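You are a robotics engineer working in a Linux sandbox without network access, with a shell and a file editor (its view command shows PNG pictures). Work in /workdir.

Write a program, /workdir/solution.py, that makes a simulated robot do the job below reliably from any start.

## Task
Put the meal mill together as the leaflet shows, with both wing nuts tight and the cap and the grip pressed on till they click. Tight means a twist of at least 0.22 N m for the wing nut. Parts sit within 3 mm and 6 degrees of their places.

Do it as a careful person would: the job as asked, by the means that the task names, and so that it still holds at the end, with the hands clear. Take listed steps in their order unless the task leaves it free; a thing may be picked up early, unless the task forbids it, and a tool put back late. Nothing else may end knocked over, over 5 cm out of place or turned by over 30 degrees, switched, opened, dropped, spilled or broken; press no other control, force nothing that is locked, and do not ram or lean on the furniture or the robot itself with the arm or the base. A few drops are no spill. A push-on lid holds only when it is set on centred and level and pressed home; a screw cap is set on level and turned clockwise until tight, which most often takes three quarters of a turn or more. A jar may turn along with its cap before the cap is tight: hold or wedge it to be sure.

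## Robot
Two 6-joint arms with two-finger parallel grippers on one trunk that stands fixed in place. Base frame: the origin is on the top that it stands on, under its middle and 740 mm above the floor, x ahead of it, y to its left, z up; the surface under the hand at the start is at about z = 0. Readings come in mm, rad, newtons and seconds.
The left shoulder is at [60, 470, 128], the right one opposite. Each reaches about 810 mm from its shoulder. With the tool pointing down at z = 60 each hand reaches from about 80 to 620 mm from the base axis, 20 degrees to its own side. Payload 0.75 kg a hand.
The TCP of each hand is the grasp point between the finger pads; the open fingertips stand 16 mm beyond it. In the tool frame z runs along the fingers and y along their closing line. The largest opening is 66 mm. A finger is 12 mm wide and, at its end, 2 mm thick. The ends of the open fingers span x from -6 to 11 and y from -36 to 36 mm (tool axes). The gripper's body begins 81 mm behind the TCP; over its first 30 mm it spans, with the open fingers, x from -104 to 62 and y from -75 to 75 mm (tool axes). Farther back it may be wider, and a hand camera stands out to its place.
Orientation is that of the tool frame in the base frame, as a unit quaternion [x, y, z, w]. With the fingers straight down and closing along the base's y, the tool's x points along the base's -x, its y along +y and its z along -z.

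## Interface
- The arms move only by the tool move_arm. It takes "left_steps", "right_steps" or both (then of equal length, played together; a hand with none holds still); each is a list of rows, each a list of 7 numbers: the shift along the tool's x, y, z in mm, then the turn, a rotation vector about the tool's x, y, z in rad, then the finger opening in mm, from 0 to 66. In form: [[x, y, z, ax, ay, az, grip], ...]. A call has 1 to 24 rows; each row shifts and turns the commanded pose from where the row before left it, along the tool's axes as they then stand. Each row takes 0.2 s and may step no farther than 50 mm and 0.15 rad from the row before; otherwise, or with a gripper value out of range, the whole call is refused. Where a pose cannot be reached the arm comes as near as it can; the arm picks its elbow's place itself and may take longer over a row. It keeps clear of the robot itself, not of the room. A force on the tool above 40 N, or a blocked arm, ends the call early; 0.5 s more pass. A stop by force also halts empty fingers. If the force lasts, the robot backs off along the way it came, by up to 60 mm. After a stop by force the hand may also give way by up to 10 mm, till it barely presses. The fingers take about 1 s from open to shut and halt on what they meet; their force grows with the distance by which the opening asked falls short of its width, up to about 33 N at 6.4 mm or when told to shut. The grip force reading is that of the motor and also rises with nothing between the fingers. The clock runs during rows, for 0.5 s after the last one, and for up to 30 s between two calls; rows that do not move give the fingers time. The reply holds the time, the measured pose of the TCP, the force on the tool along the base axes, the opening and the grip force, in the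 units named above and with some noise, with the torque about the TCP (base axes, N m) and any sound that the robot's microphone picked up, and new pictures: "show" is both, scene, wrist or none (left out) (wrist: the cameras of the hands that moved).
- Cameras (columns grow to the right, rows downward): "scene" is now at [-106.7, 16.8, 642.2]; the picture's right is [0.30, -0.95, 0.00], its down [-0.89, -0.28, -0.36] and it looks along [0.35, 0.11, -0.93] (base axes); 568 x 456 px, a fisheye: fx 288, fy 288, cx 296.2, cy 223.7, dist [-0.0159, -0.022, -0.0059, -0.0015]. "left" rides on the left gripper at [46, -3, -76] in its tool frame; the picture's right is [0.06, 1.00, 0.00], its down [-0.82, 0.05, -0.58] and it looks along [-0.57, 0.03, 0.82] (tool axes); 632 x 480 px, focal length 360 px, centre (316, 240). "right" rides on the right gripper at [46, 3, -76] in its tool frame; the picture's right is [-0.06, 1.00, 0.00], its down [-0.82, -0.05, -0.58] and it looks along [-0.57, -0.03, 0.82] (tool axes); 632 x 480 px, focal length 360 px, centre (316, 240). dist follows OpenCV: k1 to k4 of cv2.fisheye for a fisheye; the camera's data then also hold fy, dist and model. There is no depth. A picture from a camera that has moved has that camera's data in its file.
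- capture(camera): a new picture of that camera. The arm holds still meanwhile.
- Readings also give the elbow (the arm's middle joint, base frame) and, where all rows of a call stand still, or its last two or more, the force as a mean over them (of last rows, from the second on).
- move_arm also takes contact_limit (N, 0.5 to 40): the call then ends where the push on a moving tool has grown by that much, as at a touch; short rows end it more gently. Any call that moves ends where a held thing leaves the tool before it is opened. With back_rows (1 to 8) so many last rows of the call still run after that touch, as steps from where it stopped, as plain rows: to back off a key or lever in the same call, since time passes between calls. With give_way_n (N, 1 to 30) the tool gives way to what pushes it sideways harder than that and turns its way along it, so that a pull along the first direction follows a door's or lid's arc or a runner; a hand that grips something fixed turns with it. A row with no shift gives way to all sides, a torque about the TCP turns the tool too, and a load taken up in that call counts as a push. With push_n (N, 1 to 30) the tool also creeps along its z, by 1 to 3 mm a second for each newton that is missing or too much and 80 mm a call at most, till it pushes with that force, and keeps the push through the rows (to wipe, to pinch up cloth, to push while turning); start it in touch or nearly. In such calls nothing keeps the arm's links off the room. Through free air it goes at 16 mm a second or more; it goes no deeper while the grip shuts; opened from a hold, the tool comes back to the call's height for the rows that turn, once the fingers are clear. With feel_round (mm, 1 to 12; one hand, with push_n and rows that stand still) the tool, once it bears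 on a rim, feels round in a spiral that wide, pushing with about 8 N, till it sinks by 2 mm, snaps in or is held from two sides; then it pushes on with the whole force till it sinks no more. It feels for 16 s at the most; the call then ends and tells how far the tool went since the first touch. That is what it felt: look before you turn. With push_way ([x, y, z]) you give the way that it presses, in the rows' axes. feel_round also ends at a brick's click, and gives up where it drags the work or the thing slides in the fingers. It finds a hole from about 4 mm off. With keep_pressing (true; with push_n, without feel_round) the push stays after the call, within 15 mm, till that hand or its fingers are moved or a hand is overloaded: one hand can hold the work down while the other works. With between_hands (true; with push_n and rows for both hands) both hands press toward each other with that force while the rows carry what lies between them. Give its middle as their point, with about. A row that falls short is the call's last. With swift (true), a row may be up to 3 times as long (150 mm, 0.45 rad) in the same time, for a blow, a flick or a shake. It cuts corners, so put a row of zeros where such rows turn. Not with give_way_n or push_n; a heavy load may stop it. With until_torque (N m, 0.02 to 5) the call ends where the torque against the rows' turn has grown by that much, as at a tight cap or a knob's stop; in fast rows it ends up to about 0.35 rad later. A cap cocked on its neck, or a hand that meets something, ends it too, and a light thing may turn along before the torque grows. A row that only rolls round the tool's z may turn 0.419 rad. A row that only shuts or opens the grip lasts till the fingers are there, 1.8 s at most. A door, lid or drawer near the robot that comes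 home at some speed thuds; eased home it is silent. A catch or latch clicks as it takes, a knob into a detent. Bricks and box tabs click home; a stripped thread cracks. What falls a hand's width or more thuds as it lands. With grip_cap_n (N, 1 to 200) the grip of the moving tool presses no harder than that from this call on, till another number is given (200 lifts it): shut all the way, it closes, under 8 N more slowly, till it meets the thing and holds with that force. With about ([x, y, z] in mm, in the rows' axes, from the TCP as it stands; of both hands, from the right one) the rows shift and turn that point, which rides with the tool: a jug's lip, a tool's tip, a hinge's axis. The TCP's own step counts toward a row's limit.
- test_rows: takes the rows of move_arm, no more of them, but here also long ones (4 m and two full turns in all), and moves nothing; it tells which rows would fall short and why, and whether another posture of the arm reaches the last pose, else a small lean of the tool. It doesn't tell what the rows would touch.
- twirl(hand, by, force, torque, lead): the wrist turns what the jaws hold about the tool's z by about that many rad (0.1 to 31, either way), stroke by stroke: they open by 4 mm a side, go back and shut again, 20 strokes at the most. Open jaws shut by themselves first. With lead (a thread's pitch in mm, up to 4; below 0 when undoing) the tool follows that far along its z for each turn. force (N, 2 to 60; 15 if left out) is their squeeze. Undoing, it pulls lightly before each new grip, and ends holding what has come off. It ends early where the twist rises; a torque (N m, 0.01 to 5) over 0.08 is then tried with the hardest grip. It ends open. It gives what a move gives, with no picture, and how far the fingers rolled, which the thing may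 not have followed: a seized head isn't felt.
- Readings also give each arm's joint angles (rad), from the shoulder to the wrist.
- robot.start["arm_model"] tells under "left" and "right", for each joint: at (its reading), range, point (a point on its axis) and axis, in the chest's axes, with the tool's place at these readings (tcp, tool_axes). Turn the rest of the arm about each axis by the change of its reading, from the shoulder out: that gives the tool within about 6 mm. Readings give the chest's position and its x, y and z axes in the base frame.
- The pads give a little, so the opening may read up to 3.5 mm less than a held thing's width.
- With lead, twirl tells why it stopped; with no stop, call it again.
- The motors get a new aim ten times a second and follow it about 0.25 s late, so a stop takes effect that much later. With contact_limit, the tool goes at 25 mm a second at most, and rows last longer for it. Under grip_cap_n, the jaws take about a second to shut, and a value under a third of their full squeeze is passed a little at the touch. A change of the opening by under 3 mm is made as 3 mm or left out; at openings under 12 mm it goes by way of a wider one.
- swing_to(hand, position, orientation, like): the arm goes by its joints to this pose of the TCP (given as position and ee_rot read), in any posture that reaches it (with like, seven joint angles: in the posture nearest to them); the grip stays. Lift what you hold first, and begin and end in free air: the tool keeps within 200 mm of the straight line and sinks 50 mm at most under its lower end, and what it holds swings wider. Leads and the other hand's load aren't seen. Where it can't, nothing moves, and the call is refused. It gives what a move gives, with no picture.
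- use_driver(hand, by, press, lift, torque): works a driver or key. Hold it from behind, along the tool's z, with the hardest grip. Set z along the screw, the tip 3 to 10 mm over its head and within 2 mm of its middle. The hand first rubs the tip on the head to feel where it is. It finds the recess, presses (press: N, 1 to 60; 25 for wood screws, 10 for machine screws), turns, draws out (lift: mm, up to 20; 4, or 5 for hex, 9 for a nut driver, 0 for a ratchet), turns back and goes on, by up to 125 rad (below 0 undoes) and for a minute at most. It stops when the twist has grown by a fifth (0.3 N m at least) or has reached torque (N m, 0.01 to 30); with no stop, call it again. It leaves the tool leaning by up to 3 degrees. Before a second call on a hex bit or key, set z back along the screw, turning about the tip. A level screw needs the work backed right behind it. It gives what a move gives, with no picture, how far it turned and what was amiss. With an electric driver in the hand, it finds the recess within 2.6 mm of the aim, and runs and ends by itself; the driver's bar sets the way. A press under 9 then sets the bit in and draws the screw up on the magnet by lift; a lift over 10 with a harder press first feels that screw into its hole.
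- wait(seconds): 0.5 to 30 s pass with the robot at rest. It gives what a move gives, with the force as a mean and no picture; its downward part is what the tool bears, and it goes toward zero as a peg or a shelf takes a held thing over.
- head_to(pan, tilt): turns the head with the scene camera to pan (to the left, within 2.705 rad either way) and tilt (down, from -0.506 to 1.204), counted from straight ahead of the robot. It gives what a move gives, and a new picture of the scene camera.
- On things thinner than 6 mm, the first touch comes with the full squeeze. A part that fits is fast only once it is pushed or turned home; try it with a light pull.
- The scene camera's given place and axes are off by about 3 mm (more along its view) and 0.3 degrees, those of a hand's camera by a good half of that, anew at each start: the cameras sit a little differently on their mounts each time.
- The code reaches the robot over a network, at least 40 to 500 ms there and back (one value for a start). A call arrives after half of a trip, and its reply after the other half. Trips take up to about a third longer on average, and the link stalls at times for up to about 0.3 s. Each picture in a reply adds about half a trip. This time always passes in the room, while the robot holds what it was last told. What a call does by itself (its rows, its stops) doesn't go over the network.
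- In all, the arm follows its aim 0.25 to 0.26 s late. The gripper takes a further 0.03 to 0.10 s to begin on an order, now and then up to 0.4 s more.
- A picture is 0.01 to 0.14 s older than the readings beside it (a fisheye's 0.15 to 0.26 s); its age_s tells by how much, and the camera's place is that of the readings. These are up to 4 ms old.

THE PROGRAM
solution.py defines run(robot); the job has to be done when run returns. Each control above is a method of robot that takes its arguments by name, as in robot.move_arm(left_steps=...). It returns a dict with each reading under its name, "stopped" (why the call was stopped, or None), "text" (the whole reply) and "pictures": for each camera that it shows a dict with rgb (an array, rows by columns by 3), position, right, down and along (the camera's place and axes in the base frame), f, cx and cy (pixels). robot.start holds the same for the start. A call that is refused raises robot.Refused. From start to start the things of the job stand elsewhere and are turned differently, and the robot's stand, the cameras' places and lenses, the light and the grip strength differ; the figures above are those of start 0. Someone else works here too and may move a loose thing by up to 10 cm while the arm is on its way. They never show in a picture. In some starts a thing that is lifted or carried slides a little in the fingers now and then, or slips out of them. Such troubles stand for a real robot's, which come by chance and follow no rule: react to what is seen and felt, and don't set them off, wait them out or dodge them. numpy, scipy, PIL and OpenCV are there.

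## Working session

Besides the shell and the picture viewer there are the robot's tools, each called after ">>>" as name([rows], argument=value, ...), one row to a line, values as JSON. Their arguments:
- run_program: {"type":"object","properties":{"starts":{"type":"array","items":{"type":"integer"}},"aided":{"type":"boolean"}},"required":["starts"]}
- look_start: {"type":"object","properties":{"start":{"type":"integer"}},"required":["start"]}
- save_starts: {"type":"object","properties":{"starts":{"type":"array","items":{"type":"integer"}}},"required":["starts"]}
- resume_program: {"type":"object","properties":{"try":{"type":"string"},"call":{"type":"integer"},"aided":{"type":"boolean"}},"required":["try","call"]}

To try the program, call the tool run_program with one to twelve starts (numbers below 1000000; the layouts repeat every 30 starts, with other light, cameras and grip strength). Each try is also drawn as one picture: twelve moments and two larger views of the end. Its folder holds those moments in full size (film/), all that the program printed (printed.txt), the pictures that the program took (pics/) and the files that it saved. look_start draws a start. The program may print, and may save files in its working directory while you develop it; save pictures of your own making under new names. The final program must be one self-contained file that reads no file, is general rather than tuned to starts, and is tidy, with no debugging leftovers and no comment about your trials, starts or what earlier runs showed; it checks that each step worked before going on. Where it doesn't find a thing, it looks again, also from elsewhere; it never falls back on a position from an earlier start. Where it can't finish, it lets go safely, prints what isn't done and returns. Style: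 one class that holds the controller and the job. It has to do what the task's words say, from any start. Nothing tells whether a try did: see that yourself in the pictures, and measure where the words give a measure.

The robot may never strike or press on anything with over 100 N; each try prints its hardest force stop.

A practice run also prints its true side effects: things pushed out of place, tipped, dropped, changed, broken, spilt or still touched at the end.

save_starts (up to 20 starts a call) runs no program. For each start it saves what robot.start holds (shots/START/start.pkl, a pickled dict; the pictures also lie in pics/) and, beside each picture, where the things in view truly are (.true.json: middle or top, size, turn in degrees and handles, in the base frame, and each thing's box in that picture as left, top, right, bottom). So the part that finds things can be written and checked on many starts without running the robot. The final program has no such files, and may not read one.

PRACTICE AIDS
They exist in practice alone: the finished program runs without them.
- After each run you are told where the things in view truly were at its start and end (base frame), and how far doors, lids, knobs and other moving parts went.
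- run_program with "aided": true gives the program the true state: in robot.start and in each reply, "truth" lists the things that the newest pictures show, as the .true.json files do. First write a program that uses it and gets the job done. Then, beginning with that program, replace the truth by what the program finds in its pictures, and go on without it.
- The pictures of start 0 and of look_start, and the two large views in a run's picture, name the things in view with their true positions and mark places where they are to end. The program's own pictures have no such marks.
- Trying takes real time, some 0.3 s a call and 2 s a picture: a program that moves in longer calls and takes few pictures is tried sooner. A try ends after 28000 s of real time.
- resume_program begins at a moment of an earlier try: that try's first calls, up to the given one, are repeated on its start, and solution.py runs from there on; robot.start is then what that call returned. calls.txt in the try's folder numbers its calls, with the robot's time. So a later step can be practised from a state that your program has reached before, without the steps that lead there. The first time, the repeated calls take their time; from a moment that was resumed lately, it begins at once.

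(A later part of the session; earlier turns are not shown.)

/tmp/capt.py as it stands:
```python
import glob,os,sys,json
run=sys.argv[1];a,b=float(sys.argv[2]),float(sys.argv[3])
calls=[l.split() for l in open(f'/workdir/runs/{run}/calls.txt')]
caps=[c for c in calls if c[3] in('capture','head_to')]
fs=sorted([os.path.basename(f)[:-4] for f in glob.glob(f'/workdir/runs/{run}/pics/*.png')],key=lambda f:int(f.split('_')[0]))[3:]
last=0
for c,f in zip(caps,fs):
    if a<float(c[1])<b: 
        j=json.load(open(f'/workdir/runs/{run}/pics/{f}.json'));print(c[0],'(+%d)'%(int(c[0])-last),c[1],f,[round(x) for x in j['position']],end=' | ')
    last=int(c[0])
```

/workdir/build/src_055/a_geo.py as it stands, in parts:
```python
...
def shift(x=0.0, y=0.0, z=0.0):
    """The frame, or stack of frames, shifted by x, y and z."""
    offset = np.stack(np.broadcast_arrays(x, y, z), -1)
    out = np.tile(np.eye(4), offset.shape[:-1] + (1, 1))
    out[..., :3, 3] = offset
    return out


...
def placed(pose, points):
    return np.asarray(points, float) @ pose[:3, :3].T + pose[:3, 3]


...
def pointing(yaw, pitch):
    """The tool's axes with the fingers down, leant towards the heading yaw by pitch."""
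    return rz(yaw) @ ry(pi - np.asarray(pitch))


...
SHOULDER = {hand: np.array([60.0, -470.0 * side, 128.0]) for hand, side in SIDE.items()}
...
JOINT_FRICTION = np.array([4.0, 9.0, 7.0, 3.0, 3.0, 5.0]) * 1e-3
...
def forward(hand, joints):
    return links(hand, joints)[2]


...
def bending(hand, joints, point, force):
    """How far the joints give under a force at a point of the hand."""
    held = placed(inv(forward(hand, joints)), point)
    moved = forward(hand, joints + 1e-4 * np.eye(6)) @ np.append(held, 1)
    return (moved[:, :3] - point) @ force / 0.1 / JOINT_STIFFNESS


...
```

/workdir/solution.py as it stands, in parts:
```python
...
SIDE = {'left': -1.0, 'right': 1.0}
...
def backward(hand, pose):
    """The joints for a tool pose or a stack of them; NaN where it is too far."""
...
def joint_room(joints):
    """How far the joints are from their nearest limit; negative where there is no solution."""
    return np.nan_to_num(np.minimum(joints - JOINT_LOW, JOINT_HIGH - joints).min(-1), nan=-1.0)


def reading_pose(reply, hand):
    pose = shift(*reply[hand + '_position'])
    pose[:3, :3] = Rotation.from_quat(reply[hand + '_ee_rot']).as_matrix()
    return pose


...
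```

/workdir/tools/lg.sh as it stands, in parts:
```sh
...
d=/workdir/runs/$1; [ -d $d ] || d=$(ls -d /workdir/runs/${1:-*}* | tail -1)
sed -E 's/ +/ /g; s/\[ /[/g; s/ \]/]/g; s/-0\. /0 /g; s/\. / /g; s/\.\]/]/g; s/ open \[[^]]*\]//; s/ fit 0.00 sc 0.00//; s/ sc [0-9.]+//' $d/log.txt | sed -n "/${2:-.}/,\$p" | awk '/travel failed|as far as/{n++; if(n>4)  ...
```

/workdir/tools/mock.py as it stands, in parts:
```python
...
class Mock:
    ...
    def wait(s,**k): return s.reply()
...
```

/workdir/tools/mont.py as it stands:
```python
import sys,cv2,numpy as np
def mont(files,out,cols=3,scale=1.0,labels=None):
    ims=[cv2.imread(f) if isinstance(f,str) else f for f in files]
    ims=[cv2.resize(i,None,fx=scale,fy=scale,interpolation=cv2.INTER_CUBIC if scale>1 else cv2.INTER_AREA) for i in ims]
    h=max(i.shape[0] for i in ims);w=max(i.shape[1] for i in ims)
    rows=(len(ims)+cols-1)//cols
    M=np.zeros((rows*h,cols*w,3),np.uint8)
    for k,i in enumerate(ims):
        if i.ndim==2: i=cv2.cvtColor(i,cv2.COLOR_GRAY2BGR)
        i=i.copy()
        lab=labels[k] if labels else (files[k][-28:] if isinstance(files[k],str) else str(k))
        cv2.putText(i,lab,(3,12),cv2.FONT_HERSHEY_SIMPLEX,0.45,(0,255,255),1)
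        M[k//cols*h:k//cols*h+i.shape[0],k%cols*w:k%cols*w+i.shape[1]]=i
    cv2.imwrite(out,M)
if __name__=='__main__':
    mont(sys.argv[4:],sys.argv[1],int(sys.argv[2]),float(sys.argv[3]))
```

View /workdir/view/a.png

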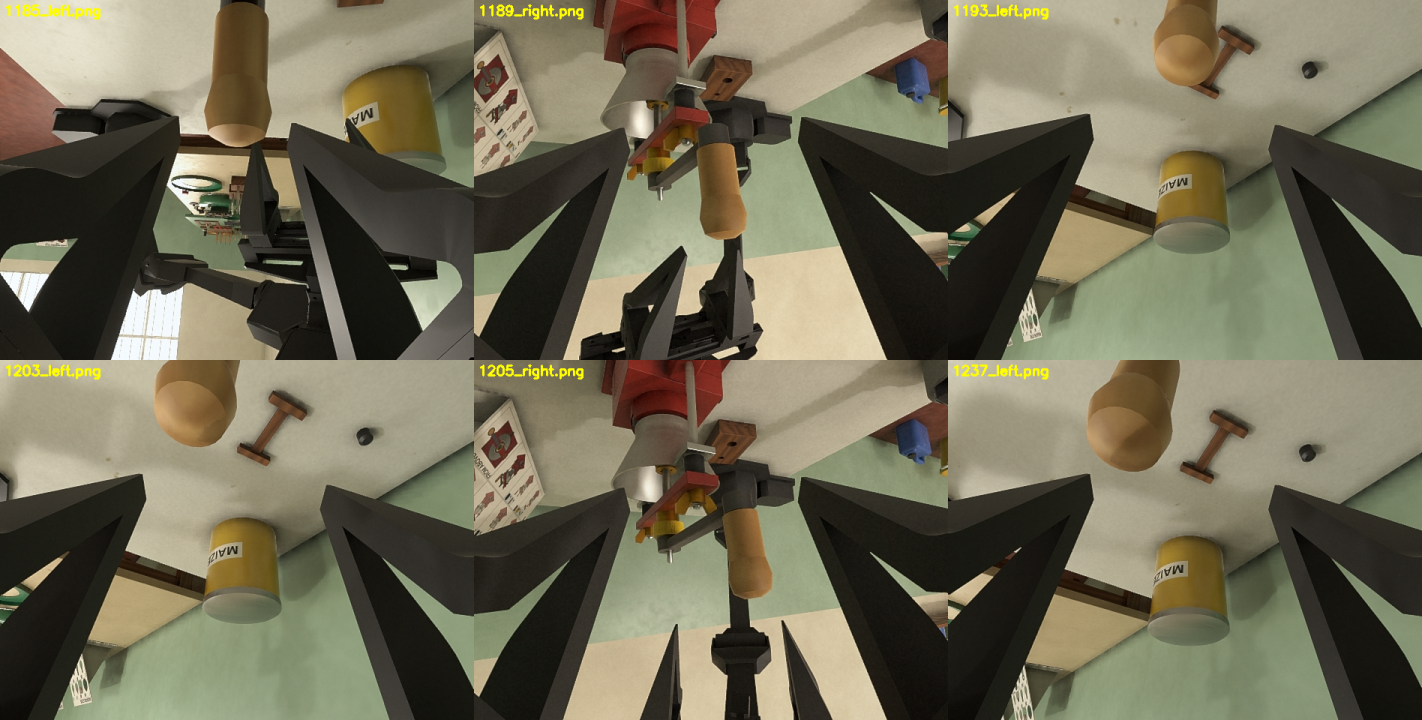

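```bash
cd /workdir; sed -n 95,262p src/a_geo.py
```

```text
# ------------------------------------------------------------------------------ arms

SIDE = {'left': -1.0, 'right': 1.0}
OTHER = {'left': 'right', 'right': 'left'}
SHOULDER = {hand: np.array([60.0, -470.0 * side, 128.0]) for hand, side in SIDE.items()}
UPPER_ARM, ELBOW_BEND, FOREARM, HAND_LENGTH = 305.88, 0.19595, 300.0, 199.75
JOINT_LOW = np.array([-2.9, -1.7, 0.5, -2.95, 0.3, -2.95])
JOINT_HIGH = np.array([2.9, 1.16, 2.95, 2.95, 2.13, 2.95])
JOINT_SPARE = 0.06
JOINT_STIFFNESS = np.array([240.0, 240.0, 230.0, 120.0, 120.0, 12.0])
JOINT_FRICTION = np.array([4.0, 9.0, 7.0, 3.0, 3.0, 5.0]) * 1e-3
JOINT_LEVER = np.array([450.0, 450.0, 350.0, 200.0, 200.0, 130.0])
FULL_OPENING = 66.0


def links(hand, joints):
    """The frames of the elbow, the wrist and the tool."""
    side, q = SIDE[hand], np.moveaxis(np.asarray(joints, float), -1, 0)
    elbow = shift(*SHOULDER[hand]) @ rz(side * q[0]) @ ry(q[1] + ELBOW_BEND) @ shift(z=UPPER_ARM)
    wrist = elbow @ ry(q[2] - ELBOW_BEND - pi / 2) @ shift(x=FOREARM)
    tool = wrist @ rx(side * q[3]) @ ry(q[4]) @ rx(side * q[5]) @ ry(pi / 2) @ shift(z=HAND_LENGTH)
    return elbow, wrist, tool


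def forward(hand, joints):
    return links(hand, joints)[2]


def backward(hand, pose):
    """The joints for a tool pose or a stack of them; NaN where it is too far."""
    side = SIDE[hand]
    x, y, z = np.moveaxis(pose[..., :3, 3] - pose[..., :3, 2] * HAND_LENGTH - SHOULDER[hand], -1, 0)
    heading, span = np.arctan2(y, x), np.sqrt(x * x + y * y + z * z)
    with np.errstate(invalid='ignore'):
        inner = np.arccos((UPPER_ARM**2 + span**2 - FOREARM**2) / (2 * UPPER_ARM * span))
        elbow = np.arccos((UPPER_ARM**2 + FOREARM**2 - span**2) / (2 * UPPER_ARM * FOREARM))
    lift, bend = np.arctan2(np.hypot(x, y), z) - inner - ELBOW_BEND, pi - elbow + ELBOW_BEND
    m = ry(pi / 2 - lift - bend) @ rz(-heading) @ pose @ ry(-pi / 2)
    return np.stack([side * heading, lift, bend, side * np.arctan2(m[..., 1, 0], -m[..., 2, 0]),
                     np.arccos(np.clip(m[..., 0, 0], -1, 1)),
                     side * np.arctan2(m[..., 0, 1], m[..., 0, 2])], -1)


def bending(hand, joints, point, force):
    """How far the joints give under a force at a point of the hand."""
    held = placed(inv(forward(hand, joints)), point)
    moved = forward(hand, joints + 1e-4 * np.eye(6)) @ np.append(held, 1)
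    return (moved[:, :3] - point) @ force / 0.1 / JOINT_STIFFNESS


def joint_room(joints):
    """How far the joints are from their nearest limit; negative where there is no solution."""
    return np.nan_to_num(np.minimum(joints - JOINT_LOW, JOINT_HIGH - joints).min(-1), nan=-1.0)


def reading_pose(reply, hand):
    pose = shift(*reply[hand + '_position'])
    pose[:3, :3] = Rotation.from_quat(reply[hand + '_ee_rot']).as_matrix()
    return pose


# ---------------------------------------------------------------------------- meshes
# A loft is a stack of closed rings of points, an array of rings by points by 3.


def circle(radius, z, count=24):
    angle = np.arange(count) * 2 * pi / count
    radius *= 1 + (pi / count) ** 2 / 3
    return np.c_[radius * np.cos(angle), radius * np.sin(angle), np.full(count, float(z))]


def square(width, z, count=24):
    ring = circle(1.0, z, count)
    ring[:, :2] *= width / 2 / abs(ring[:, :2]).max(1, keepdims=True)
    return ring


def lathe(*profile, count=24):
    """A turned shape, from (radius, z) pairs or ready rings, going out, up and in again."""
    return np.array([circle(*ring, count) if len(ring) == 2 else ring for ring in profile])


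def capped(*rings):
    ends = [np.broadcast_to(ring.mean(0), ring.shape) for ring in (rings[0], rings[-1])]
    return np.array([ends[0], *rings, ends[1]])


def rectangle(x0, x1, y0, y1, z):
    return np.array([(x0, y0, z), (x1, y0, z), (x1, y1, z), (x0, y1, z)], float)


def prism(corners, z0, z1):
    return capped(*(np.c_[corners, np.full(len(corners), float(z))] for z in (z0, z1)))


def box(x0, x1, y0, y1, z0, z1):
    return capped(rectangle(x0, x1, y0, y1, z0), rectangle(x0, x1, y0, y1, z1))


def octagon(x0, x1, y0, y1, z, cut):
    return np.array([(x0 + cut, y0, z), (x1 - cut, y0, z), (x1, y0 + cut, z), (x1, y1 - cut, z),
                     (x1 - cut, y1, z), (x0 + cut, y1, z), (x0, y1 - cut, z), (x0, y0 + cut, z)], float)


def soft_box(x0, x1, y0, y1, z0, z1, cut):
    """A box with rounded edges."""
    return capped(*(octagon(x0 + inset, x1 - inset, y0 + inset, y1 - inset, z, cut - 0.6 * inset)
                    for inset, z in ((cut, z0), (0, z0 + cut), (0, z1 - cut), (cut, z1))))


def mouth(ring, x=0.0, y=0.0):
    """The rim of a hole in an upward face."""
    top = ring + (x, y, 0.01)
    return np.array([top - (0, 0, 0.2), top, np.broadcast_to(top.mean(0), top.shape)])


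def both_ways(*lofts):
    return [placed(rz(angle), loft) for loft in lofts for angle in (0, pi)]


def solid(*lofts):
    """The mesh of some lofts: corners, triangles, and edges with their two faces' normals."""
    corners, triangles, edges, normals, start = [], [], [], [], 0
    for loft in lofts:
        index = start + np.arange(loft[..., 0].size).reshape(loft.shape[:2])
        beside, next_point = np.roll(index, -1, 1), np.roll(loft, -1, 1)
        faces = unit(np.cross(next_point[1:] - loft[:-1], loft[1:] - next_point[:-1]))
        triangles += [np.dstack([index[:-1], beside[:-1], beside[1:]]),
                      np.dstack([index[:-1], beside[1:], index[1:]])]
        edges += [np.dstack([index[:-1], index[1:]]), np.dstack([index[1:-1], beside[1:-1]])]
        normals += [np.stack([np.roll(faces, 1, 1), faces], 2), np.stack([faces[:-1], faces[1:]], 2)]
        if np.allclose(loft[0], loft[-1]):
            edges.append(np.c_[index[0], beside[0]])
            normals.append(np.stack([faces[-1], faces[0]], 1))
        corners.append(loft.reshape(-1, 3))
        start += index.size
    corners = np.concatenate(corners)
    triangles = np.concatenate([t.reshape(-1, 3) for t in triangles])
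    edges = np.concatenate([e.reshape(-1, 2) for e in edges])
    normals = np.concatenate([n.reshape(-1, 2, 3) for n in normals])
    a, b, c = corners[triangles.T]
    flatness = (normals[:, 0] * normals[:, 1]).sum(1)
    keep = ((norm(corners[edges[:, 0]] - corners[edges[:, 1]], axis=1) > 1e-6)
            & (flatness < 0.99999) & (norm(normals, axis=2).min(1) > 0.5))
    return Record(corners=corners, triangles=triangles[norm(np.cross(b - a, c - a), axis=1) > 1e-6],
                  edges=edges[keep], normals=normals[keep], sharp=flatness[keep] < 0.65)


def joined(things):
    """Some things as one, with the pose of the first."""
    parts = [(inv(things[0].pose) @ thing.pose, thing.kind.mesh) for thing in things]
    starts = np.cumsum([0] + [len(mesh.corners) for _, mesh in parts])
    columns = zip(*((placed(pose, mesh.corners), mesh.triangles + start, mesh.edges + start,
                     mesh.normals @ pose[:3, :3].T, mesh.sharp) for (pose, mesh), start in zip(parts, starts)))
    mesh = Record(**dict(zip(('corners', 'triangles', 'edges', 'normals', 'sharp'), map(np.concatenate, columns))))
    return Record(kind=Record(mesh=mesh, paint=None, colour=None), pose=things[0].pose)


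def cloud_of(mesh, spacing=4.0):
    """Points spread evenly over a mesh."""
    points = []
    for triangle in mesh.corners[mesh.triangles]:
        count = int(norm(triangle - triangle[[1, 2, 0]], axis=1).max() / spacing) + 1
        u, v = np.array(np.triu_indices(count + 1)) / count
        points.append(np.c_[u, v - u, 1 - v] @ triangle)
    points = np.concatenate(points)
    return points[np.unique(np.round(points / spacing), axis=0, return_index=True)[1]]
```

```bash
cd /workdir; python /tmp/capt.py 055_start225 2600 2800; echo; python /tmp/capt.py 055_start231 1330 1480; echo; python /tmp/capt.py 055_start232 2500 2800
```

```text
1141 (+4) 2605.9 1209_right [144, -329, 129] | 1146 (+5) 2612.4 1214_right [142, -331, 132] | 1148 (+2) 2617.7 1216_right [262, -212, 134] | 1154 (+6) 2626.2 1222_right [256, -248, 235] | 1156 (+2) 2631.3 1224_right [426, -196, 173] | 1163 (+7) 2660.9 1231_left [243, -144, 122] | 1168 (+5) 2667.2 1236_left [242, -167, 119] | 
610 (+5) 1331.9 663_right [230, -467, 131] | 615 (+5) 1343.3 668_right [335, -230, 320] | 617 (+2) 1348.9 670_left [264, 45, 250] | 619 (+2) 1352.1 672_left [411, 110, 262] | 628 (+9) 1369.5 682_right [333, -235, 310] | 632 (+4) 1377.2 686_right [333, -235, 309] | 634 (+2) 1379.1 688_right [332, -236, 317] | 636 (+2) 1383.4 690_left [261, 46, 259] | 638 (+2) 1387.2 692_left [410, 109, 264] | 641 (+3) 1395.8 695_right [335, -231, 321] | 643 (+2) 1400.1 697_left [261, 47, 256] | 645 (+2) 1403.9 699_left [410, 110, 264] | 651 (+6) 1415.3 705_right [335, -233, 311] | 655 (+4) 1423.0 709_right [334, -233, 310] | 657 (+2) 1425.0 711_right [334, -234, 318] | 659 (+2) 1429.2 713_left [261, 46, 258] | 661 (+2) 1433.0 716_left [411, 111, 264] | 663 (+2) 1439.5 718_right [336, -231, 320] | 665 (+2) 1443.8 720_left [260, 46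, 258] | 667 (+2) 1447.6 722_left [409, 110, 264] | 673 (+6) 1458.4 728_right [335, -232, 311] | 677 (+4) 1466.1 732_right [335, -233, 310] | 679 (+2) 1468.1 734_right [335, -233, 319] | 681 (+2) 1472.4 736_left [263, 46, 257] | 683 (+2) 1476.2 738_left [409, 110, 265] | 
1089 (+5) 2501.6 1156_left [168, 622, 136] | 1094 (+5) 2508.2 1161_left [146, 615, 148] | 1099 (+5) 2518.8 1166_left [341, 133, 348] | 1101 (+2) 2524.1 1168_right [246, -98, 275] | 1103 (+2) 2529.0 1170_right [422, -105, 278] | 1111 (+8) 2565.1 1178_left [341, 138, 313] | 1118 (+7) 2572.4 1185_left [341, 162, 334] | 1121 (+3) 2575.0 1189_right [425, -104, 273] | 1125 (+4) 2597.8 1193_left [300, 106, 392] | 1135 (+10) 2619.8 1203_left [309, 106, 372] | 1137 (+2) 2625.7 1205_right [434, -105, 273] | 1140 (+3) 2644.2 1208_left [290, 106, 396] | 1151 (+11) 2666.2 1219_left [321, 106, 373] | 1153 (+2) 2670.8 1221_right [350, -162, 282] | 1156 (+3) 2687.0 1224_left [290, 105, 394] | 1168 (+12) 2710.9 1237_left [320, 106, 366] | 1170 (+2) 2715.4 1239_right [350, -163, 281] | 
```

```bash
cd /workdir; cat > ex/raw225.py <<'EOF'
import pickle
s=robot.start
print({k:v for k,v in s.items() if k not in('pictures','truth','arm_model','text')});print(s.get('text'))
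for h in SIDE:
    q=backward(h,reading_pose(s,h));print(h,'backward',np.round(q,3),'room',joint_room(q))
r=robot.wait(seconds=1)
print(r['text'])
EOF
echo '{"raw":"ex/raw225.py"}' > cfg.json; cp tools/harness.py solution.py
```

```text
(no output)
```

>>> resume_program(try="055_start225", call=1170, aided=true)

```text
start 225: the program ran to its end; ended at 2677 s after 1 calls; force stops 0; side effects: quern crank is still touched; picture: runs/056_start225/film.png
truly, at the start (base frame, mm): meal pan middle [204.0, -87.0, 17.0], turned 80.0 degrees; mill shaft middle [231.0, 296.0, 104.0], turned -81.0 degrees; cone burr middle [358.0, -172.0, 17.0], turned 92.0 degrees; ring burr middle [169.0, 59.0, 14.0], turned 176.0 degrees; feed worm middle [242.0, -190.0, 16.0], turned -128.0 degrees; hopper middle [412.0, 300.0, 33.0], turned -78.0 degrees; spacer middle [150.0, 178.0, 10.0], turned -160.0 degrees; spacer middle [277.0, 179.0, 10.0], turned 62.0 degrees; bridge middle [452.0, -75.0, 17.0], turned -94.0 degrees; bush middle [177.0, 128.0, 11.0], turned 106.0 degrees; setting ring middle [433.0, -397.0, 7.0], turned 49.0 degrees; crank middle [161.0, -329.0, 23.0], turned 179.0 degrees; wing nut middle [159.0, 338.0, 8.0], turned 97.0 degrees; wing nut middle [224.0, 512.0, 8.0], turned 41.0 degrees; crank grip middle [377.0, 505.0, 15.0], turned 110.0 degrees; peg board middle [255.0, 400.0, 10.0], turned -90.0 degrees
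truly, at the end (base frame, mm): meal pan middle [322.0, 69.0, 25.0], turned -90.0 degrees; mill shaft middle [340.0, 70.0, 150.0], turned -5.0 degrees; ring burr middle [340.0, 70.0, 94.0], turned -90.0 degrees; feed worm middle [340.0, 70.0, 130.0], turned -94.0 degrees; hopper middle [340.0, 71.0, 132.0], turned 90.0 degrees; spacer middle [341.0, 144.0, 175.0], turned 113.0 degrees; bridge middle [340.0, 70.0, 190.0], turned -90.0 degrees; setting ring middle [340.0, 70.0, 214.0], turned 74.0 degrees; wing nut middle [340.0, -4.0, 205.0], turned 3.0 degrees; wing nut middle [340.0, 144.0, 205.0], turned 84.0 degrees; crank grip middle [377.0, 505.0, 15.0], turned 110.0 degrees; maize tin middle [610.0, -400.0, 88.0], turned -102.0 degrees
e arm can': 'row 5 (row 5: the arm is stretched; short by 20.0 mm and 0.017 rad)', 'right_position': [244.9, -451.1, 333.0], 'right_ee_rot': [-0.15, 0.989, 0.002, 0.004], 'right_wrist_force': [1.7, -0.1, 1.9], 'right_moment': [0.05, 0.04, 0.06], 'right_opening': 65.8, 'right_finger_force': 0.0, 'right_joint angles': [0.096, -0.506, 0.0, 1.689, 0.005, 1.951, -0.202], 'right_elbow': [-33.1, -478.9, 419.0], "left joints allow a turn about the tool's z of": [6.109, 0.0], 'chest position': [0.3, 0.0, 128.1], 'chest axes': [[1.0, 0.0, 0.0], [0.0, 1.0, 0.0], [0.0, 0.0, 1.0]], 'head pan, tilt': [-0.002, 1.1]}
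clock: 2675.5
left_position: [65.2, 270.8, 669.4]
left_ee_rot: [-0.497, 0.623, -0.483, -0.364]
left_wrist_force: [0.4, -0.1, 4.9]
left_moment: [0.25, -0.09, -0.07]
left_opening: 13.3
left_finger_force: 32.5
left_joint angles: [1.56, -0.372, 0.0, 0.574, -0.016, 1.639, 2.894]
left_elbow: [58.9, 523.3, 428.7]
left hand out of reach, approached as far as the arm can: row 5 (row 5: the arm is stretched; short by 20.0 mm and 0.017 rad)
right_position: [244.9, -451.1, 333.0]
right_ee_rot: [-0.15, 0.989, 0.002, 0.004]
right_wrist_force: [1.7, -0.1, 1.9]
right_moment: [0.05, 0.04, 0.06]
right_opening: 65.8
right_finger_force: 0.0
right_joint angles: [0.096, -0.506, 0.0, 1.689, 0.005, 1.951, -0.202]
right_elbow: [-33.1, -478.9, 419.0]
left joints allow a turn about the tool's z of: [6.109, 0.0]
chest position: [0.3, 0.0, 128.1]
chest axes: [[1.0, 0.0, 0.0], [0.0, 1.0, 0.0], [0.0, 0.0, 1.0]]
head pan, tilt: [-0.002, 1.1]
left backward [ 1.58 -0.37  0.57 -0.04  1.64  2.9 ] room 0.05157790402426299
right backward [ 0.1  -0.51  1.69  0.01  1.95 -0.2 ] room 0.17908669828983115
clock: 2677.2
left_position: [65.3, 270.7, 669.4]
left_ee_rot: [-0.497, 0.622, -0.483, -0.364]
left_wrist_force: [1.2, -0.9, 5.2]
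left_mean force: [0.49, -0.53, 4.84]
left_moment: [0.25, -0.06, -0.08]
left_opening: 13.3
left_finger_force: 33.0
left_joint angles: [1.567, -0.372, 0.0, 0.574, -0.024, 1.639, 2.894]
left_elbow: [60.2, 522.9, 429.0]
right_position: [244.9, -451.2, 333.0]
right_ee_rot: [-0.15, 0.989, 0.002, 0.004]
right_wrist_force: [3.2, -0.3, 1.2]
right_mean force: [1.83, 0.15, 1.53]
right_moment: [0.01, 0.05, 0.09]
right_opening: 65.8
right_finger_force: 0.1
right_joint angles: [0.096, -0.506, 0.0, 1.689, 0.005, 1.951, -0.202]
right_elbow: [-33.1, -478.9, 419.0]
chest position: [0.3, 0.0, 128.1]
chest axes: [[1.0, 0.0, 0.0], [0.0, 1.0, 0.0], [0.0, 0.0, 1.0]]
head pan, tilt: [-0.002, 1.1]
```

```bash
cd /workdir; cp build/solution_055.py solution.py; cat $(ls -d runs/* | tail -1)/printed.txt | cut -c1-1500
```

```text
{'stopped': None, 'clock': 2675.5, 'left_position': [65.2, 270.8, 669.4], 'left_ee_rot': [-0.497, 0.623, -0.483, -0.364], 'left_wrist_force': [0.4, -0.1, 4.9], 'left_moment': [0.25, -0.09, -0.07], 'left_opening': 13.3, 'left_finger_force': 32.5, 'left_joint angles': [1.56, -0.372, 0.0, 0.574, -0.016, 1.639, 2.894], 'left_elbow': [58.9, 523.3, 428.7], 'left hand out of reach, approached as far as the arm can': 'row 5 (row 5: the arm is stretched; short by 20.0 mm and 0.017 rad)', 'right_position': [244.9, -451.1, 333.0], 'right_ee_rot': [-0.15, 0.989, 0.002, 0.004], 'right_wrist_force': [1.7, -0.1, 1.9], 'right_moment': [0.05, 0.04, 0.06], 'right_opening': 65.8, 'right_finger_force': 0.0, 'right_joint angles': [0.096, -0.506, 0.0, 1.689, 0.005, 1.951, -0.202], 'right_elbow': [-33.1, -478.9, 419.0], "left joints allow a turn about the tool's z of": [6.109, 0.0], 'chest position': [0.3, 0.0, 128.1], 'chest axes': [[1.0, 0.0, 0.0], [0.0, 1.0, 0.0], [0.0, 0.0, 1.0]], 'head pan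, tilt': [-0.002, 1.1]}
clock: 2675.5
left_position: [65.2, 270.8, 669.4]
left_ee_rot: [-0.497, 0.623, -0.483, -0.364]
left_wrist_force: [0.4, -0.1, 4.9]
left_moment: [0.25, -0.09, -0.07]
left_opening: 13.3
left_finger_force: 32.5
left_joint angles: [1.56, -0.372, 0.0, 0.574, -0.016, 1.639, 2.894]
left_elbow: [58.9, 523.3, 428.7]
left hand out of reach, approached as far as the arm can: row 5 (row 5: the arm is stretched; short by 20.0 mm and 0.017 rad)
right_position: [244.9, -451.1, 333.0]
right_ee_rot: [-0.15, 0.989, 0.002, 0.004]
right_wrist_force: [1.7, -0.1, 1.9]
right_moment: [0.05, 0.04, 0.06]
right_opening: 65.8
right_finger_force: 0.0
right_joint angles: [0.096, -0.506, 0.0, 1.689, 0.005, 1.951, -0.202]
right_elbow: [-33.1, -478.9, 419.0]
left joints allow a turn about the tool's z of: [6.109, 0.0]
chest position: [0.3, 0.0, 128.1]
chest axes: [[1.0, 0.0, 0.0], [0.0, 1.0, 0.0], [0.0, 0.0, 1.0]]
head pan, tilt: [-0.002, 1.1]
left backward [ 1.58 -0.37  0.57 -0.04  1.64  2.9 ] room 0.05157790402426299
right backward [ 0.1  -0.51  1.69  0.01  1.95 -0.2 ] room 0.17908669828983115
clock: 2677.2
left_position: [65.3, 270.7, 669.4]
left_ee_rot: [-0.497, 0.622, -0.483, -0.364]
left_wrist_force: [1.2, -0.9, 5.2]
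left_mean force: [0.49, -0.53, 4.84]
left_moment: [0.25, -0.06, -0.08]
left_opening: 13.3
left_finger_force: 33.0
left_joint angles: [1.567, -0.372, 0.0, 0.574, -0.024, 1.639, 2.894]
left_elbow: [60.2, 522.9, 429.0]
right_position: [244.9, -451.2, 333.0]
right_ee_rot: [-0.15, 0.989, 0.002, 0.004]
right_wrist_force: [3.2, -0.3, 1.2]
right_mean force: [1.83, 0.15, 1.53]
right_moment: [0.01, 0.05, 0.09]
right_opening: 65.8
right_finger_force: 0.1
right_joint angles: [0.096, -0.506, 0.0, 1.689, 0.005, 1.951, -0.202]
right_elbow: [-33.1, -478.9, 419.0]
chest position: [0.3, 0.0, 128.1]
chest axes: [[1.0, 0.0, 0.0], [0.0, 1.0, 0.0], [0.0, 0.0, 1.0]]
head pan, tilt: [-0.002, 1.1]
```

```bash
cd /workdir; for f in $(grep -l "STAGE 14 grip" runs/*/log.txt | tail -7); do echo == $f; sed -E 's/ +/ /g; s/\[ /[/g; s/ \]/]/g; s/ open \[[^]]*\]//; s/ fit 0.00 sc 0.00//; s/ sc [0-9.]+//' $f | sed -n '/STAGE 14 grip/,/STAGE 15/p' | grep -E "plan|push|click|TRUE|let go|gate|over lean" | cut -c1-170 | tail -22; done
```

```text
== runs/037_start36/log.txt
 plan grip left pitch 72 final True moves 1 drop 0 to [0. -0. 0.] 0.2s
 1329 gate 31/0 short -3.2 d=[0.8 3.8 -28.9] r=[0.2 -0.1 -0.] fit 0.81 
 1330 push 3 [1. -5. 3.] d=[-0.8 0.4 -1.4] r=[0.1 0.5 -0.1] 
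 1331 push 6 [2. -10. 8.] d=[-0.7 0. -4.5] r=[0. 0.2 -0.3] 
 1332 push 9 [4. -13. 12.] d=[-0.3 -0. -7.2] r=[0.1 -0.4 -0.4] 
 1333 push 12 [2. -10. 12.] d=[0.3 0.6 -8.7] r=[0. -0.4 -0.4] 
 1339 let go d=[1.5 -0.9 -2.2] r=[0.3 2.7 4.4] fit 0.68 [1337, 1339]
 TRUE mill shaft [290 -80 150] y176 t0 ; crank [286 -137 238] y-94 t7 ; crank grip [283 -194 253] y119 t7
== runs/037_start38/log.txt
 plan grip left pitch 62 final False moves 2 drop 0 to [293. 50. 0.] 0.4s
 plan grip right pitch 0 final True moves 1 drop 0 to [-0. 0. 0.] 0.3s
 1368 gate 31/0 short -0.2 d=[0.6 2.3 -26.1] r=[-0.2 -0.2 0.2] fit 0.79 
 1369 push 3 [3. 1. 4.] d=[0.2 0.2 -2.3] r=[0. 0. -0.] 
 1370 push 6 [-1. 0. 6.] d=[0.3 0.5 -4.3] r=[-0.2 0.3 0.] 
 1371 push 9 [2. 1. 14.] d=[0.1 0.6 -5.3] r=[-0. 0.3 -0.] 
 1377 let go d=[0.4 -1.1 -0.1] r=[0.6 3.2 -1.6] fit 0.81 [1375, 1377]
 TRUE mill shaft [340 -130 150] y-9 t1 ; crank [332 -187 238] y-99 t7 ; crank grip [323 -244 253] y-147 t7
== runs/037_start39/log.txt
 plan grip left pitch 62 final True moves 1 drop 0 to [-0. 0. 0.] 0.2s
 1337 gate 31/0 short 1.6 d=[-1.3 3.2 -24.2] r=[-0.3 0.3 -0.1] fit 0.81 
 1338 push 3 [-0. -4. 2.] d=[-1.3 0.6 -5.1] r=[0.4 0.7 -0.1] 
 1339 push 6 [2. -10. 7.] d=[-1.6 0.1 -10.3] r=[0.4 0.3 -0.3] 
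 1340 push 9 [3. -12. 11.] d=[-2.9 0.2 -13.3] r=[0.2 -0.1 -0.3] 
 1347 let go d=[0.9 0.8 -0.1] r=[-0.2 1.7 4.3] fit 0.57 [1344, 1347]
 TRUE mill shaft [340 -30 150] y178 t1 ; crank [339 -87 238] y-92 t7 ; crank grip [338 -145 253] y119 t7
== runs/037_start42/log.txt
 plan grip left pitch 62 final True moves 1 drop 0 to [0. 0. -0.] 0.2s
 1241 gate 31/0 short 1.2 d=[-0.3 3.5 -24.6] r=[-0.2 0.2 0.3] fit 0.84 
 1242 push 3 [3. -6. 3.] d=[0.5 1.1 -4.3] r=[0.1 0.1 0.4] 
 1243 push 6 [2. -6. 7.] d=[-0.9 0.5 -8.6] r=[0.3 -0. 0.1] 
 1244 push 9 [3. -10. 11.] d=[-3. -0.3 -12.2] r=[0.1 0.3 -0.2] 
 1251 let go d=[0.7 0.4 0.4] r=[0.2 -0.5 6.] fit 0.79 [1248, 1251]
 TRUE mill shaft [340 -30 150] y180 t0 ; crank [340 -86 238] y-91 t7 ; crank grip [340 -144 255] y119 t7
 1259 over lean 2 miss 0.8 d=[0.8 0.1 -0.3] r=[-0.1 0.1 0.2] [1256]
 1261 push 3 [3. 2. 6.] d=[0.3 0.1 -0.7] r=[0. 0. -0.] 
 1262 push 6 [3. 2. 9.] d=[0.1 -0.5 -3.1] r=[-0.2 0.2 -0.1] 
 1263 push 9 [1. -0. 10.] d=[0.4 -0.6 -4.7] r=[-0.4 0.1 -0.1] 
 1264 push 12 [3. 2. 15.] d=[1.9 -1.9 -7.2] r=[-0.6 0.1 -0.4] 
 1270 let go d=[0.2 0.4 0.] r=[0.3 1.9 7.7] fit 0.69 [1268, 1270]
 TRUE crank [339 -87 238] y-91 t7 ; crank grip [339 -144 253] y119 t7
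== runs/037_start50/log.txt
 plan grip left pitch 54 final True moves 1 drop 0 to [-0. 0. 0.] 0.2s
 1275 gate 31/0 short -2.3 d=[0.2 3.6 -28.1] r=[-0.2 -0.2 -0.2] fit 0.84 
 1276 push 3 [4. -8. 7.] d=[-0.8 0.2 -3.8] r=[0.1 0.2 -0.1] 
 1277 push 6 [3. -7. 12.] d=[-0.7 -0.1 -4.2] r=[-0.2 0. 0.1] 
 1278 push 9 [0. -2. 8.] d=[-0.6 -0.1 -4.3] r=[-0.3 -0.2 0.2] 
 1279 push 12 [5. -8. 16.] d=[-0.8 -0.1 -4.5] r=[-0.2 -0.1 0.1] 
 1280 push 15 [-2. -1. 14.] d=[-1.7 0.2 -4.6] r=[-0.3 0.1 -0.1] 
 1281 push 18 [-1. -1. 15.] d=[-2.2 0.3 -5.] r=[-0.1 0.1 -0.] 
 1282 push 21 [3. -8. 22.] d=[-2.3 0.4 -8.5] r=[-0. 0.2 -0.] 
 1283 push 24 [-2. -2. 19.] d=[-1.6 1.4 -18.4] r=[0.9 0.4 -0.] 
 1291 let go d=[-0.2 0.5 -1.] r=[0. -5.4 4.8] fit 0.71 [1287, 1291]
 TRUE mill shaft [341 20 150] y-99 t0 ; crank [333 -36 239] y-99 t7 ; crank grip [324 -93 255] y75 t7
== runs/037_start58/log.txt
 plan grip left pitch -40 final False moves 2 drop 0 to [141. -127. 0.] 0.4s
 plan grip right pitch 0 final True moves 1 drop 0 to [-0. 0. 0.] 0.3s
 1210 gate 31/0 short 0.6 d=[-0.3 3.1 -25.2] r=[-0.3 0.2 0.2] fit 0.87 
 1211 push 3 [0. 0. 2.] d=[-0. -0.3 -1.] r=[0. 0. -0.] 
 1212 push 6 [-0. -1. 2.] d=[-0.1 0.2 -6.2] r=[-0.7 0.6 0.1] 
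 1213 push 9 [3. 1. 12.] d=[-0. -0. -10.5] r=[-0.5 0.5 -0.3] 
 1214 push 12 [3. 0. 15.] d=[0.1 -0.4 -11.5] r=[-0.4 0.3 -0.4] 
 1220 let go d=[0.3 -0.8 -0.5] r=[0.1 2.3 4.] fit 0.89 [1218, 1220]
 TRUE mill shaft [340 -31 150] y174 t1 ; crank [334 -89 237] y-96 t8 ; crank grip [328 -146 252] y11 t8
== runs/037_start59/log.txt
 plan grip left pitch -72 final True moves 1 drop 0 to [-0. 0. 0.] 0.2s
 1273 gate 31/0 short -1.5 d=[0.6 3.2 -27.3] r=[0.2 -0. -0.3] fit 0.65 
 1274 push 3 [0. -2. 2.] d=[0.1 0.7 -2.1] r=[0.1 0.1 0.2] 
 1275 push 6 [2. -4. 6.] d=[-0. 1. -5.3] r=[0.6 -0.1 0.3] 
 1276 push 9 [1. -7. 10.] d=[-0.8 0.5 -8.5] r=[0.6 -0.5 -0.] 
 1277 push 12 [1. -9. 14.] d=[-1.8 0.1 -11.1] r=[0.9 -1. -0.3] 
 1284 let go d=[-0. 0.2 0.3] r=[-0.1 0.4 0.6] fit 0.60 [1281, 1284]
 TRUE mill shaft [289 -81 150] y165 t1 ; crank [273 -136 238] y-106 t7 ; crank grip [258 -192 252] y138 t7
```

```bash
cd /workdir; python - <<'EOF'
import cv2,numpy as np
ims=[]
for n in ('1168_right','1170_right','1189_right','1205_right','1221_right','1239_right'):
    im=cv2.imread(f'runs/055_start232/pics/{n}.png')[90:330,200:440]
    im=cv2.resize(im,None,fx=2,fy=2,interpolation=cv2.INTER_CUBIC)[::-1,::-1].copy();cv2.putText(im,n,(5,20),0,0.6,(0,255,255),2);ims.append(im)
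cv2.imwrite('view/a.png',np.vstack([np.hstack(ims[:3]),np.hstack(ims[3:])]))
EOF
```

```text
(no output)
```

View /workdir/view/a.png

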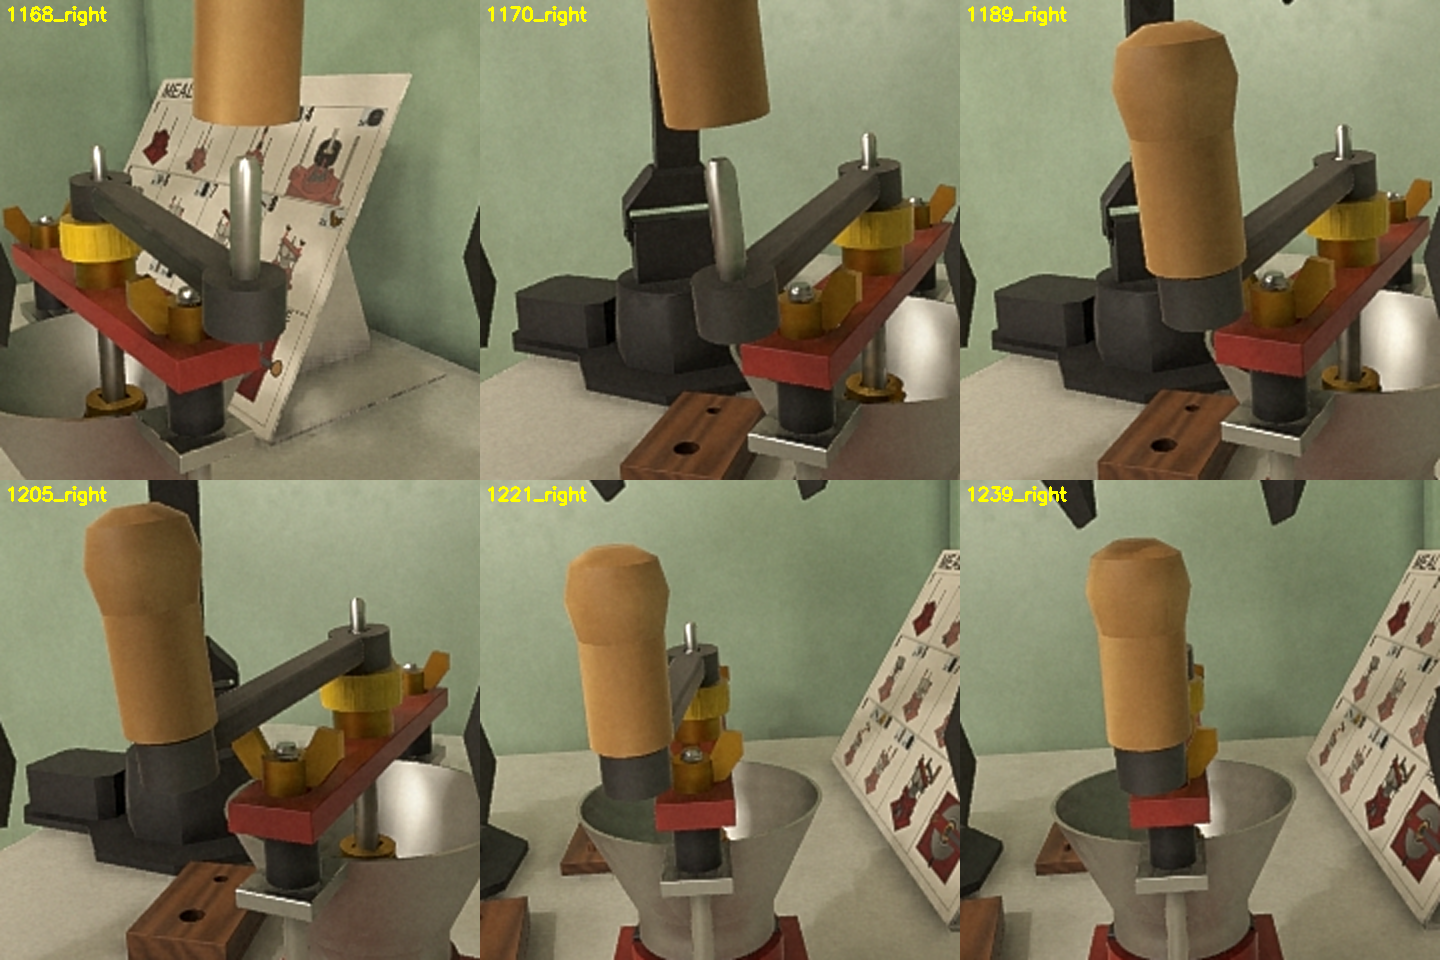

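```bash
cd /workdir; cat > tools/push_test.py <<'EOF'
import sys;sys.path[:0]=['/workdir','/workdir/tools']
from dev import *
np.set_printoptions(precision=3,suppress=True,linewidth=150)
for point in (np.array([345,52,286.]),np.array([340,2,286.]),np.array([340,-48,286.]),np.array([340,-148,286.]),np.array([390,52,286.])):
  for hand in SIDE:
    for lean in range(0,41,2):
        axes=pointing(np.arctan2(*(point-SHOULDER[hand])[1::-1]),radians(lean))@shift(-7.5,0,-16)
        poses=shift(*point)@shift(z=np.array([0,32]))@axes
        if joint_room(backward(hand,poses)).min()>0.04: break
    else: print(point,hand,'no');continue
    q=backward(hand,poses[0]);way=np.array([0,0,-1.])
    dq=backward(hand,shift(z=-4)@poses[0])-q
    give=bending(hand,q,point,3*way);fr=JOINT_FRICTION*(give/0.01).clip(-1,1)
    tip=lambda j:placed(forward(hand,j),(7.5,0,16))
    print(point,hand,'lean',lean,'q',q,'\n   dq4mm',dq*1e3,'give3N',give*1e3,'fr',fr*1e3,'free move',tip(q+give)-tip(q))
EOF
python tools/push_test.py; for f in $(grep -l "STAGE 14 grip" runs/*/log.txt); do sed -E 's/ +/ /g; s/\[ /[/g; s/ \]/]/g; s/ open \[[^]]*\]//; s/ fit 0.00 sc 0.00//; s/ sc [0-9.]+//' $f | sed -n '/STAGE 14 grip/,/STAGE 15/p' | sed -n '/over lean/,$p' | grep -E "push|heard|TRUE|over lean" | cut -c1-150 | sed "s|^|${f:5:11}|" | head -14; done
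```

```text
[345.  52. 286.] left lean 20 q [ 0.972  0.341  0.888  0.     1.563 -0.   ] 
   dq4mm [  0.     -6.597  24.324   0.    -17.728  -0.   ] give3N [ 0.     6.324  4.557 -0.     1.668 -0.   ] fr [ 0.     5.692  3.19  -0.     0.5   -0.   ] free move [ 0.087 -0.127 -4.898]
[345.  52. 286.] right lean 38 q [1.071 0.434 0.847 0.    1.197 0.   ] 
   dq4mm [  0.     -5.875  23.409   0.    -17.534   0.   ] give3N [ 0.     7.434  5.406 -0.     3.173 -0.   ] fr [ 0.     6.691  3.784 -0.     0.952 -0.   ] free move [ 0.045  0.082 -7.056]
[340.   2. 286.] left lean 28 q [ 1.032  0.379  0.869  0.     1.405 -0.   ] 
   dq4mm [  0.     -6.386  24.108   0.    -17.722   0.   ] give3N [ 0.     6.817  4.945 -0.     2.366 -0.   ] fr [ 0.     6.135  3.462 -0.     0.71  -0.   ] free move [ 0.05  -0.083 -5.81 ]
[340.   2. 286.] right lean 28 q [ 1.035  0.396  0.842  0.     1.415 -0.   ] 
   dq4mm [  0.     -6.813  24.948   0.    -18.135   0.   ] give3N [ 0.     6.86   4.932 -0.     2.366 -0.   ] fr [ 0.     6.174  3.453 -0.     0.71  -0.   ] free move [ 0.061  0.102 -5.847]
[340. -48. 286.] left lean 36 q [1.075 0.443 0.819 0.    1.252 0.   ] 
   dq4mm [  0.     -6.523  24.614   0.    -18.091  -0.   ] give3N [ 0.     7.361  5.302 -0.     3.018 -0.   ] fr [ 0.     6.624  3.711 -0.     0.906 -0.   ] free move [ 0.055 -0.102 -6.846]
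[340. -48. 286.] right lean 20 q [ 0.985  0.344  0.884  0.     1.565 -0.   ] 
   dq4mm [  0.     -6.654  24.437   0.    -17.784   0.   ] give3N [ 0.     6.331  4.556 -0.     1.668 -0.   ] fr [ 0.     5.698  3.189 -0.     0.5   -0.   ] free move [ 0.087  0.131 -4.904]
[ 340. -148.  286.] left no
[ 340. -148.  286.] right lean 2 q [ 0.855  0.3    0.913 -0.     1.893  0.   ] 
   dq4mm [  0.     -6.696  24.318   0.    -17.622  -0.   ] give3N [ 0.     5.334  3.666 -0.     0.001 -0.   ] fr [ 0.     4.801  2.567 -0.     0.    -0.   ] free move [ 0.277  0.319 -3.306]
[390.  52. 286.] left lean 24 q [ 0.903  0.394  0.822  0.     1.506 -0.   ] 
   dq4mm [  0.     -7.411  26.024   0.    -18.613  -0.   ] give3N [ 0.     6.657  4.725 -0.     2.022 -0.   ] fr [ 0.     5.991  3.308 -0.     0.607 -0.   ] free move [ 0.102 -0.128 -5.415]
[390.  52. 286.] right no
033_start10 1579 over lean 16 miss 0.4 d=[-0.2 -0. -0.8] r=[0.2 0.1 -0.1] [1575]
033_start10 1581 push 3 [0. -3. 0.] d=[-1.4 -1.4 -1.2] r=[-0.4 0.3 0.] 
033_start10 1582 push 6 [1. 0. 7.] d=[-0.9 -1.2 -2.7] r=[-0.6 0.3 -0.] 
033_start10 1583 push 9 [-5. -9. 4.] d=[-1.2 -1.6 -5.6] r=[-1. 0.5 0.] 
033_start10 1584 push 12 [2. 0. 16.] d=[-0.6 -2. -7.1] r=[-0.7 0.1 -0.1] 
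033_start10 [1585 move_arm] None heard: snap
033_start10 1585 push 15 [-4. -8. 12.] d=[-0.7 -3.1 -9.] r=[-0.8 0.5 -0.2] 
033_start10 TRUE crank [328 14 238] y-101 t7 ; crank grip [317 -42 253] y86 t7
033_start14 1504 over lean 2 miss 0.4 d=[-0.1 0.1 -0.8] r=[-0.2 -0. 0.2] [1501]
033_start14 1506 push 3 [5. 4. 7.] d=[0.8 0.8 -1.8] r=[-0.1 -0.2 -0.] 
033_start14 1507 push 6 [4. 3. 12.] d=[2. -0.4 -4.8] r=[-0.1 0.2 -0.2] 
033_start14 [1508 move_arm] None heard: snap
033_start14 1508 push 9 [4. 2. 15.] d=[2.7 -1.7 -7.3] r=[-0.3 0.2 -0.4] 
033_start14 TRUE crank [340 -88 238] y-91 t8 ; crank grip [340 -146 253] y106 t8
033_start16 1233 over lean 2 miss 0.5 d=[0.5 0.2 -0.1] r=[-0.1 -0.2 -0.1] [1230]
033_start16 1235 push 3 [2. 2. 3.] d=[-0.1 0.2 -2.] r=[-0.1 0.1 0.1] 
033_start16 1236 push 6 [5. 4. 11.] d=[0.3 0.6 -5.4] r=[-0.3 0.3 0.1] 
033_start16 1237 push 9 [4. 2. 15.] d=[0.4 -0.7 -7.4] r=[-0.3 0.1 -0.] 
033_start16 [1238 move_arm] None heard: snap
033_start16 1238 push 12 [-1. -4. 11.] d=[0.3 -1.6 -9.] r=[-0.5 0.3 -0.1] 
033_start16 TRUE crank [340 -87 238] y-91 t7 ; crank grip [340 -144 253] y128 t7
036_start2/ 1412 over lean 2 miss 0.4 d=[-0.4 0. -0.9] r=[-0. 0. -0.1] [1407]
036_start2/ 1414 push 3 [2. 3. 4.] d=[-0.1 -0.3 -0.1] r=[-0.3 0. -0.] 
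036_start2/ 1415 push 6 [1. -0. 5.] d=[0.2 -0.3 -1.] r=[-0.3 0. -0.] 
036_start2/ 1416 push 9 [1. 1. 9.] d=[1.2 -1.5 -3.6] r=[-0.5 0.3 -0.2] 
036_start2/ 1417 push 12 [2. -0. 12.] d=[2.4 -1.9 -6.] r=[-0.7 0.2 -0.4] 
036_start2/ 1418 push 15 [2. -2. 13.] d=[3.2 -2.4 -9.8] r=[-0.8 0.2 -0.4] 
036_start2/ [1419 move_arm] None heard: snap
036_start2/ 1419 push 18 [5. 1. 22.] d=[3.6 -2.7 -11.4] r=[-0.5 -0.3 -0.5] 
036_start2/ TRUE crank [339 -89 238] y-92 t8 ; crank grip [337 -147 252] y115 t8
036_start22 1103 over lean 18 miss 0.5 d=[0.4 0.3 0.5] r=[-0.3 -0. 0.1] [1100]
036_start22 1105 push 3 [-6. 8. -2.] d=[-0.9 0.7 -0.3] r=[0.3 0.1 -0.1] 
036_start22 1106 push 6 [0. -2. 7.] d=[-0.9 -0.1 -1.3] r=[0.2 0.1 -0.1] 
036_start22 1107 push 9 [-0. -1. 8.] d=[-0.7 -1.5 -4.1] r=[0. -0. -0.2] 
036_start22 1108 push 12 [5. -9. 20.] d=[-0.7 -1.4 -5.3] r=[0.1 0.2 -0.2] 
036_start22 [1109 move_arm] None heard: snap
036_start22 1109 push 15 [6. -10. 22.] d=[-0.5 -1.6 -6.6] r=[-0.2 -0. -0.4] 
036_start22 TRUE crank [337 112 238] y-92 t8 ; crank grip [332 54 253] y69 t8
036_start26 1301 over lean 10 miss 0.4 d=[0.1 0.4 -0.6] r=[-0.1 0.3 -0.3] [1298]
036_start26 1303 push 3 [-0. -1. 2.] d=[0.1 -0.3 -0.4] r=[-0.1 -0. -0.] 
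036_start26 1304 push 6 [-3. -5. 1.] d=[0.7 -0.4 -2.5] r=[-0.6 0.1 -0.1] 
036_start26 1305 push 9 [2. 0. 12.] d=[2. -1.1 -4.6] r=[-0.7 0.1 -0.3] 
036_start26 1306 push 12 [2. -1. 14.] d=[3. -1.4 -7.2] r=[-0.6 0.1 -0.4] 
036_start26 [1307 move_arm] None heard: snap
036_start26 1307 push 15 [2. -0. 17.] d=[3.7 -2.2 -8.4] r=[-0.7 -0.1 -0.5] 
036_start26 TRUE crank [343 -38 238] y-90 t7 ; crank grip [344 -96 252] y113 t7
037_start42 1259 over lean 2 miss 0.8 d=[0.8 0.1 -0.3] r=[-0.1 0.1 0.2] [1256]
037_start42 1261 push 3 [3. 2. 6.] d=[0.3 0.1 -0.7] r=[0. 0. -0.] 
037_start42 1262 push 6 [3. 2. 9.] d=[0.1 -0.5 -3.1] r=[-0.2 0.2 -0.1] 
037_start42 1263 push 9 [1. -0. 10.] d=[0.4 -0.6 -4.7] r=[-0.4 0.1 -0.1] 
037_start42 [1264 move_arm] None heard: snap
037_start42 1264 push 12 [3. 2. 15.] d=[1.9 -1.9 -7.2] r=[-0.6 0.1 -0.4] 
037_start42 TRUE crank [339 -87 238] y-91 t7 ; crank grip [339 -144 253] y119 t7
```

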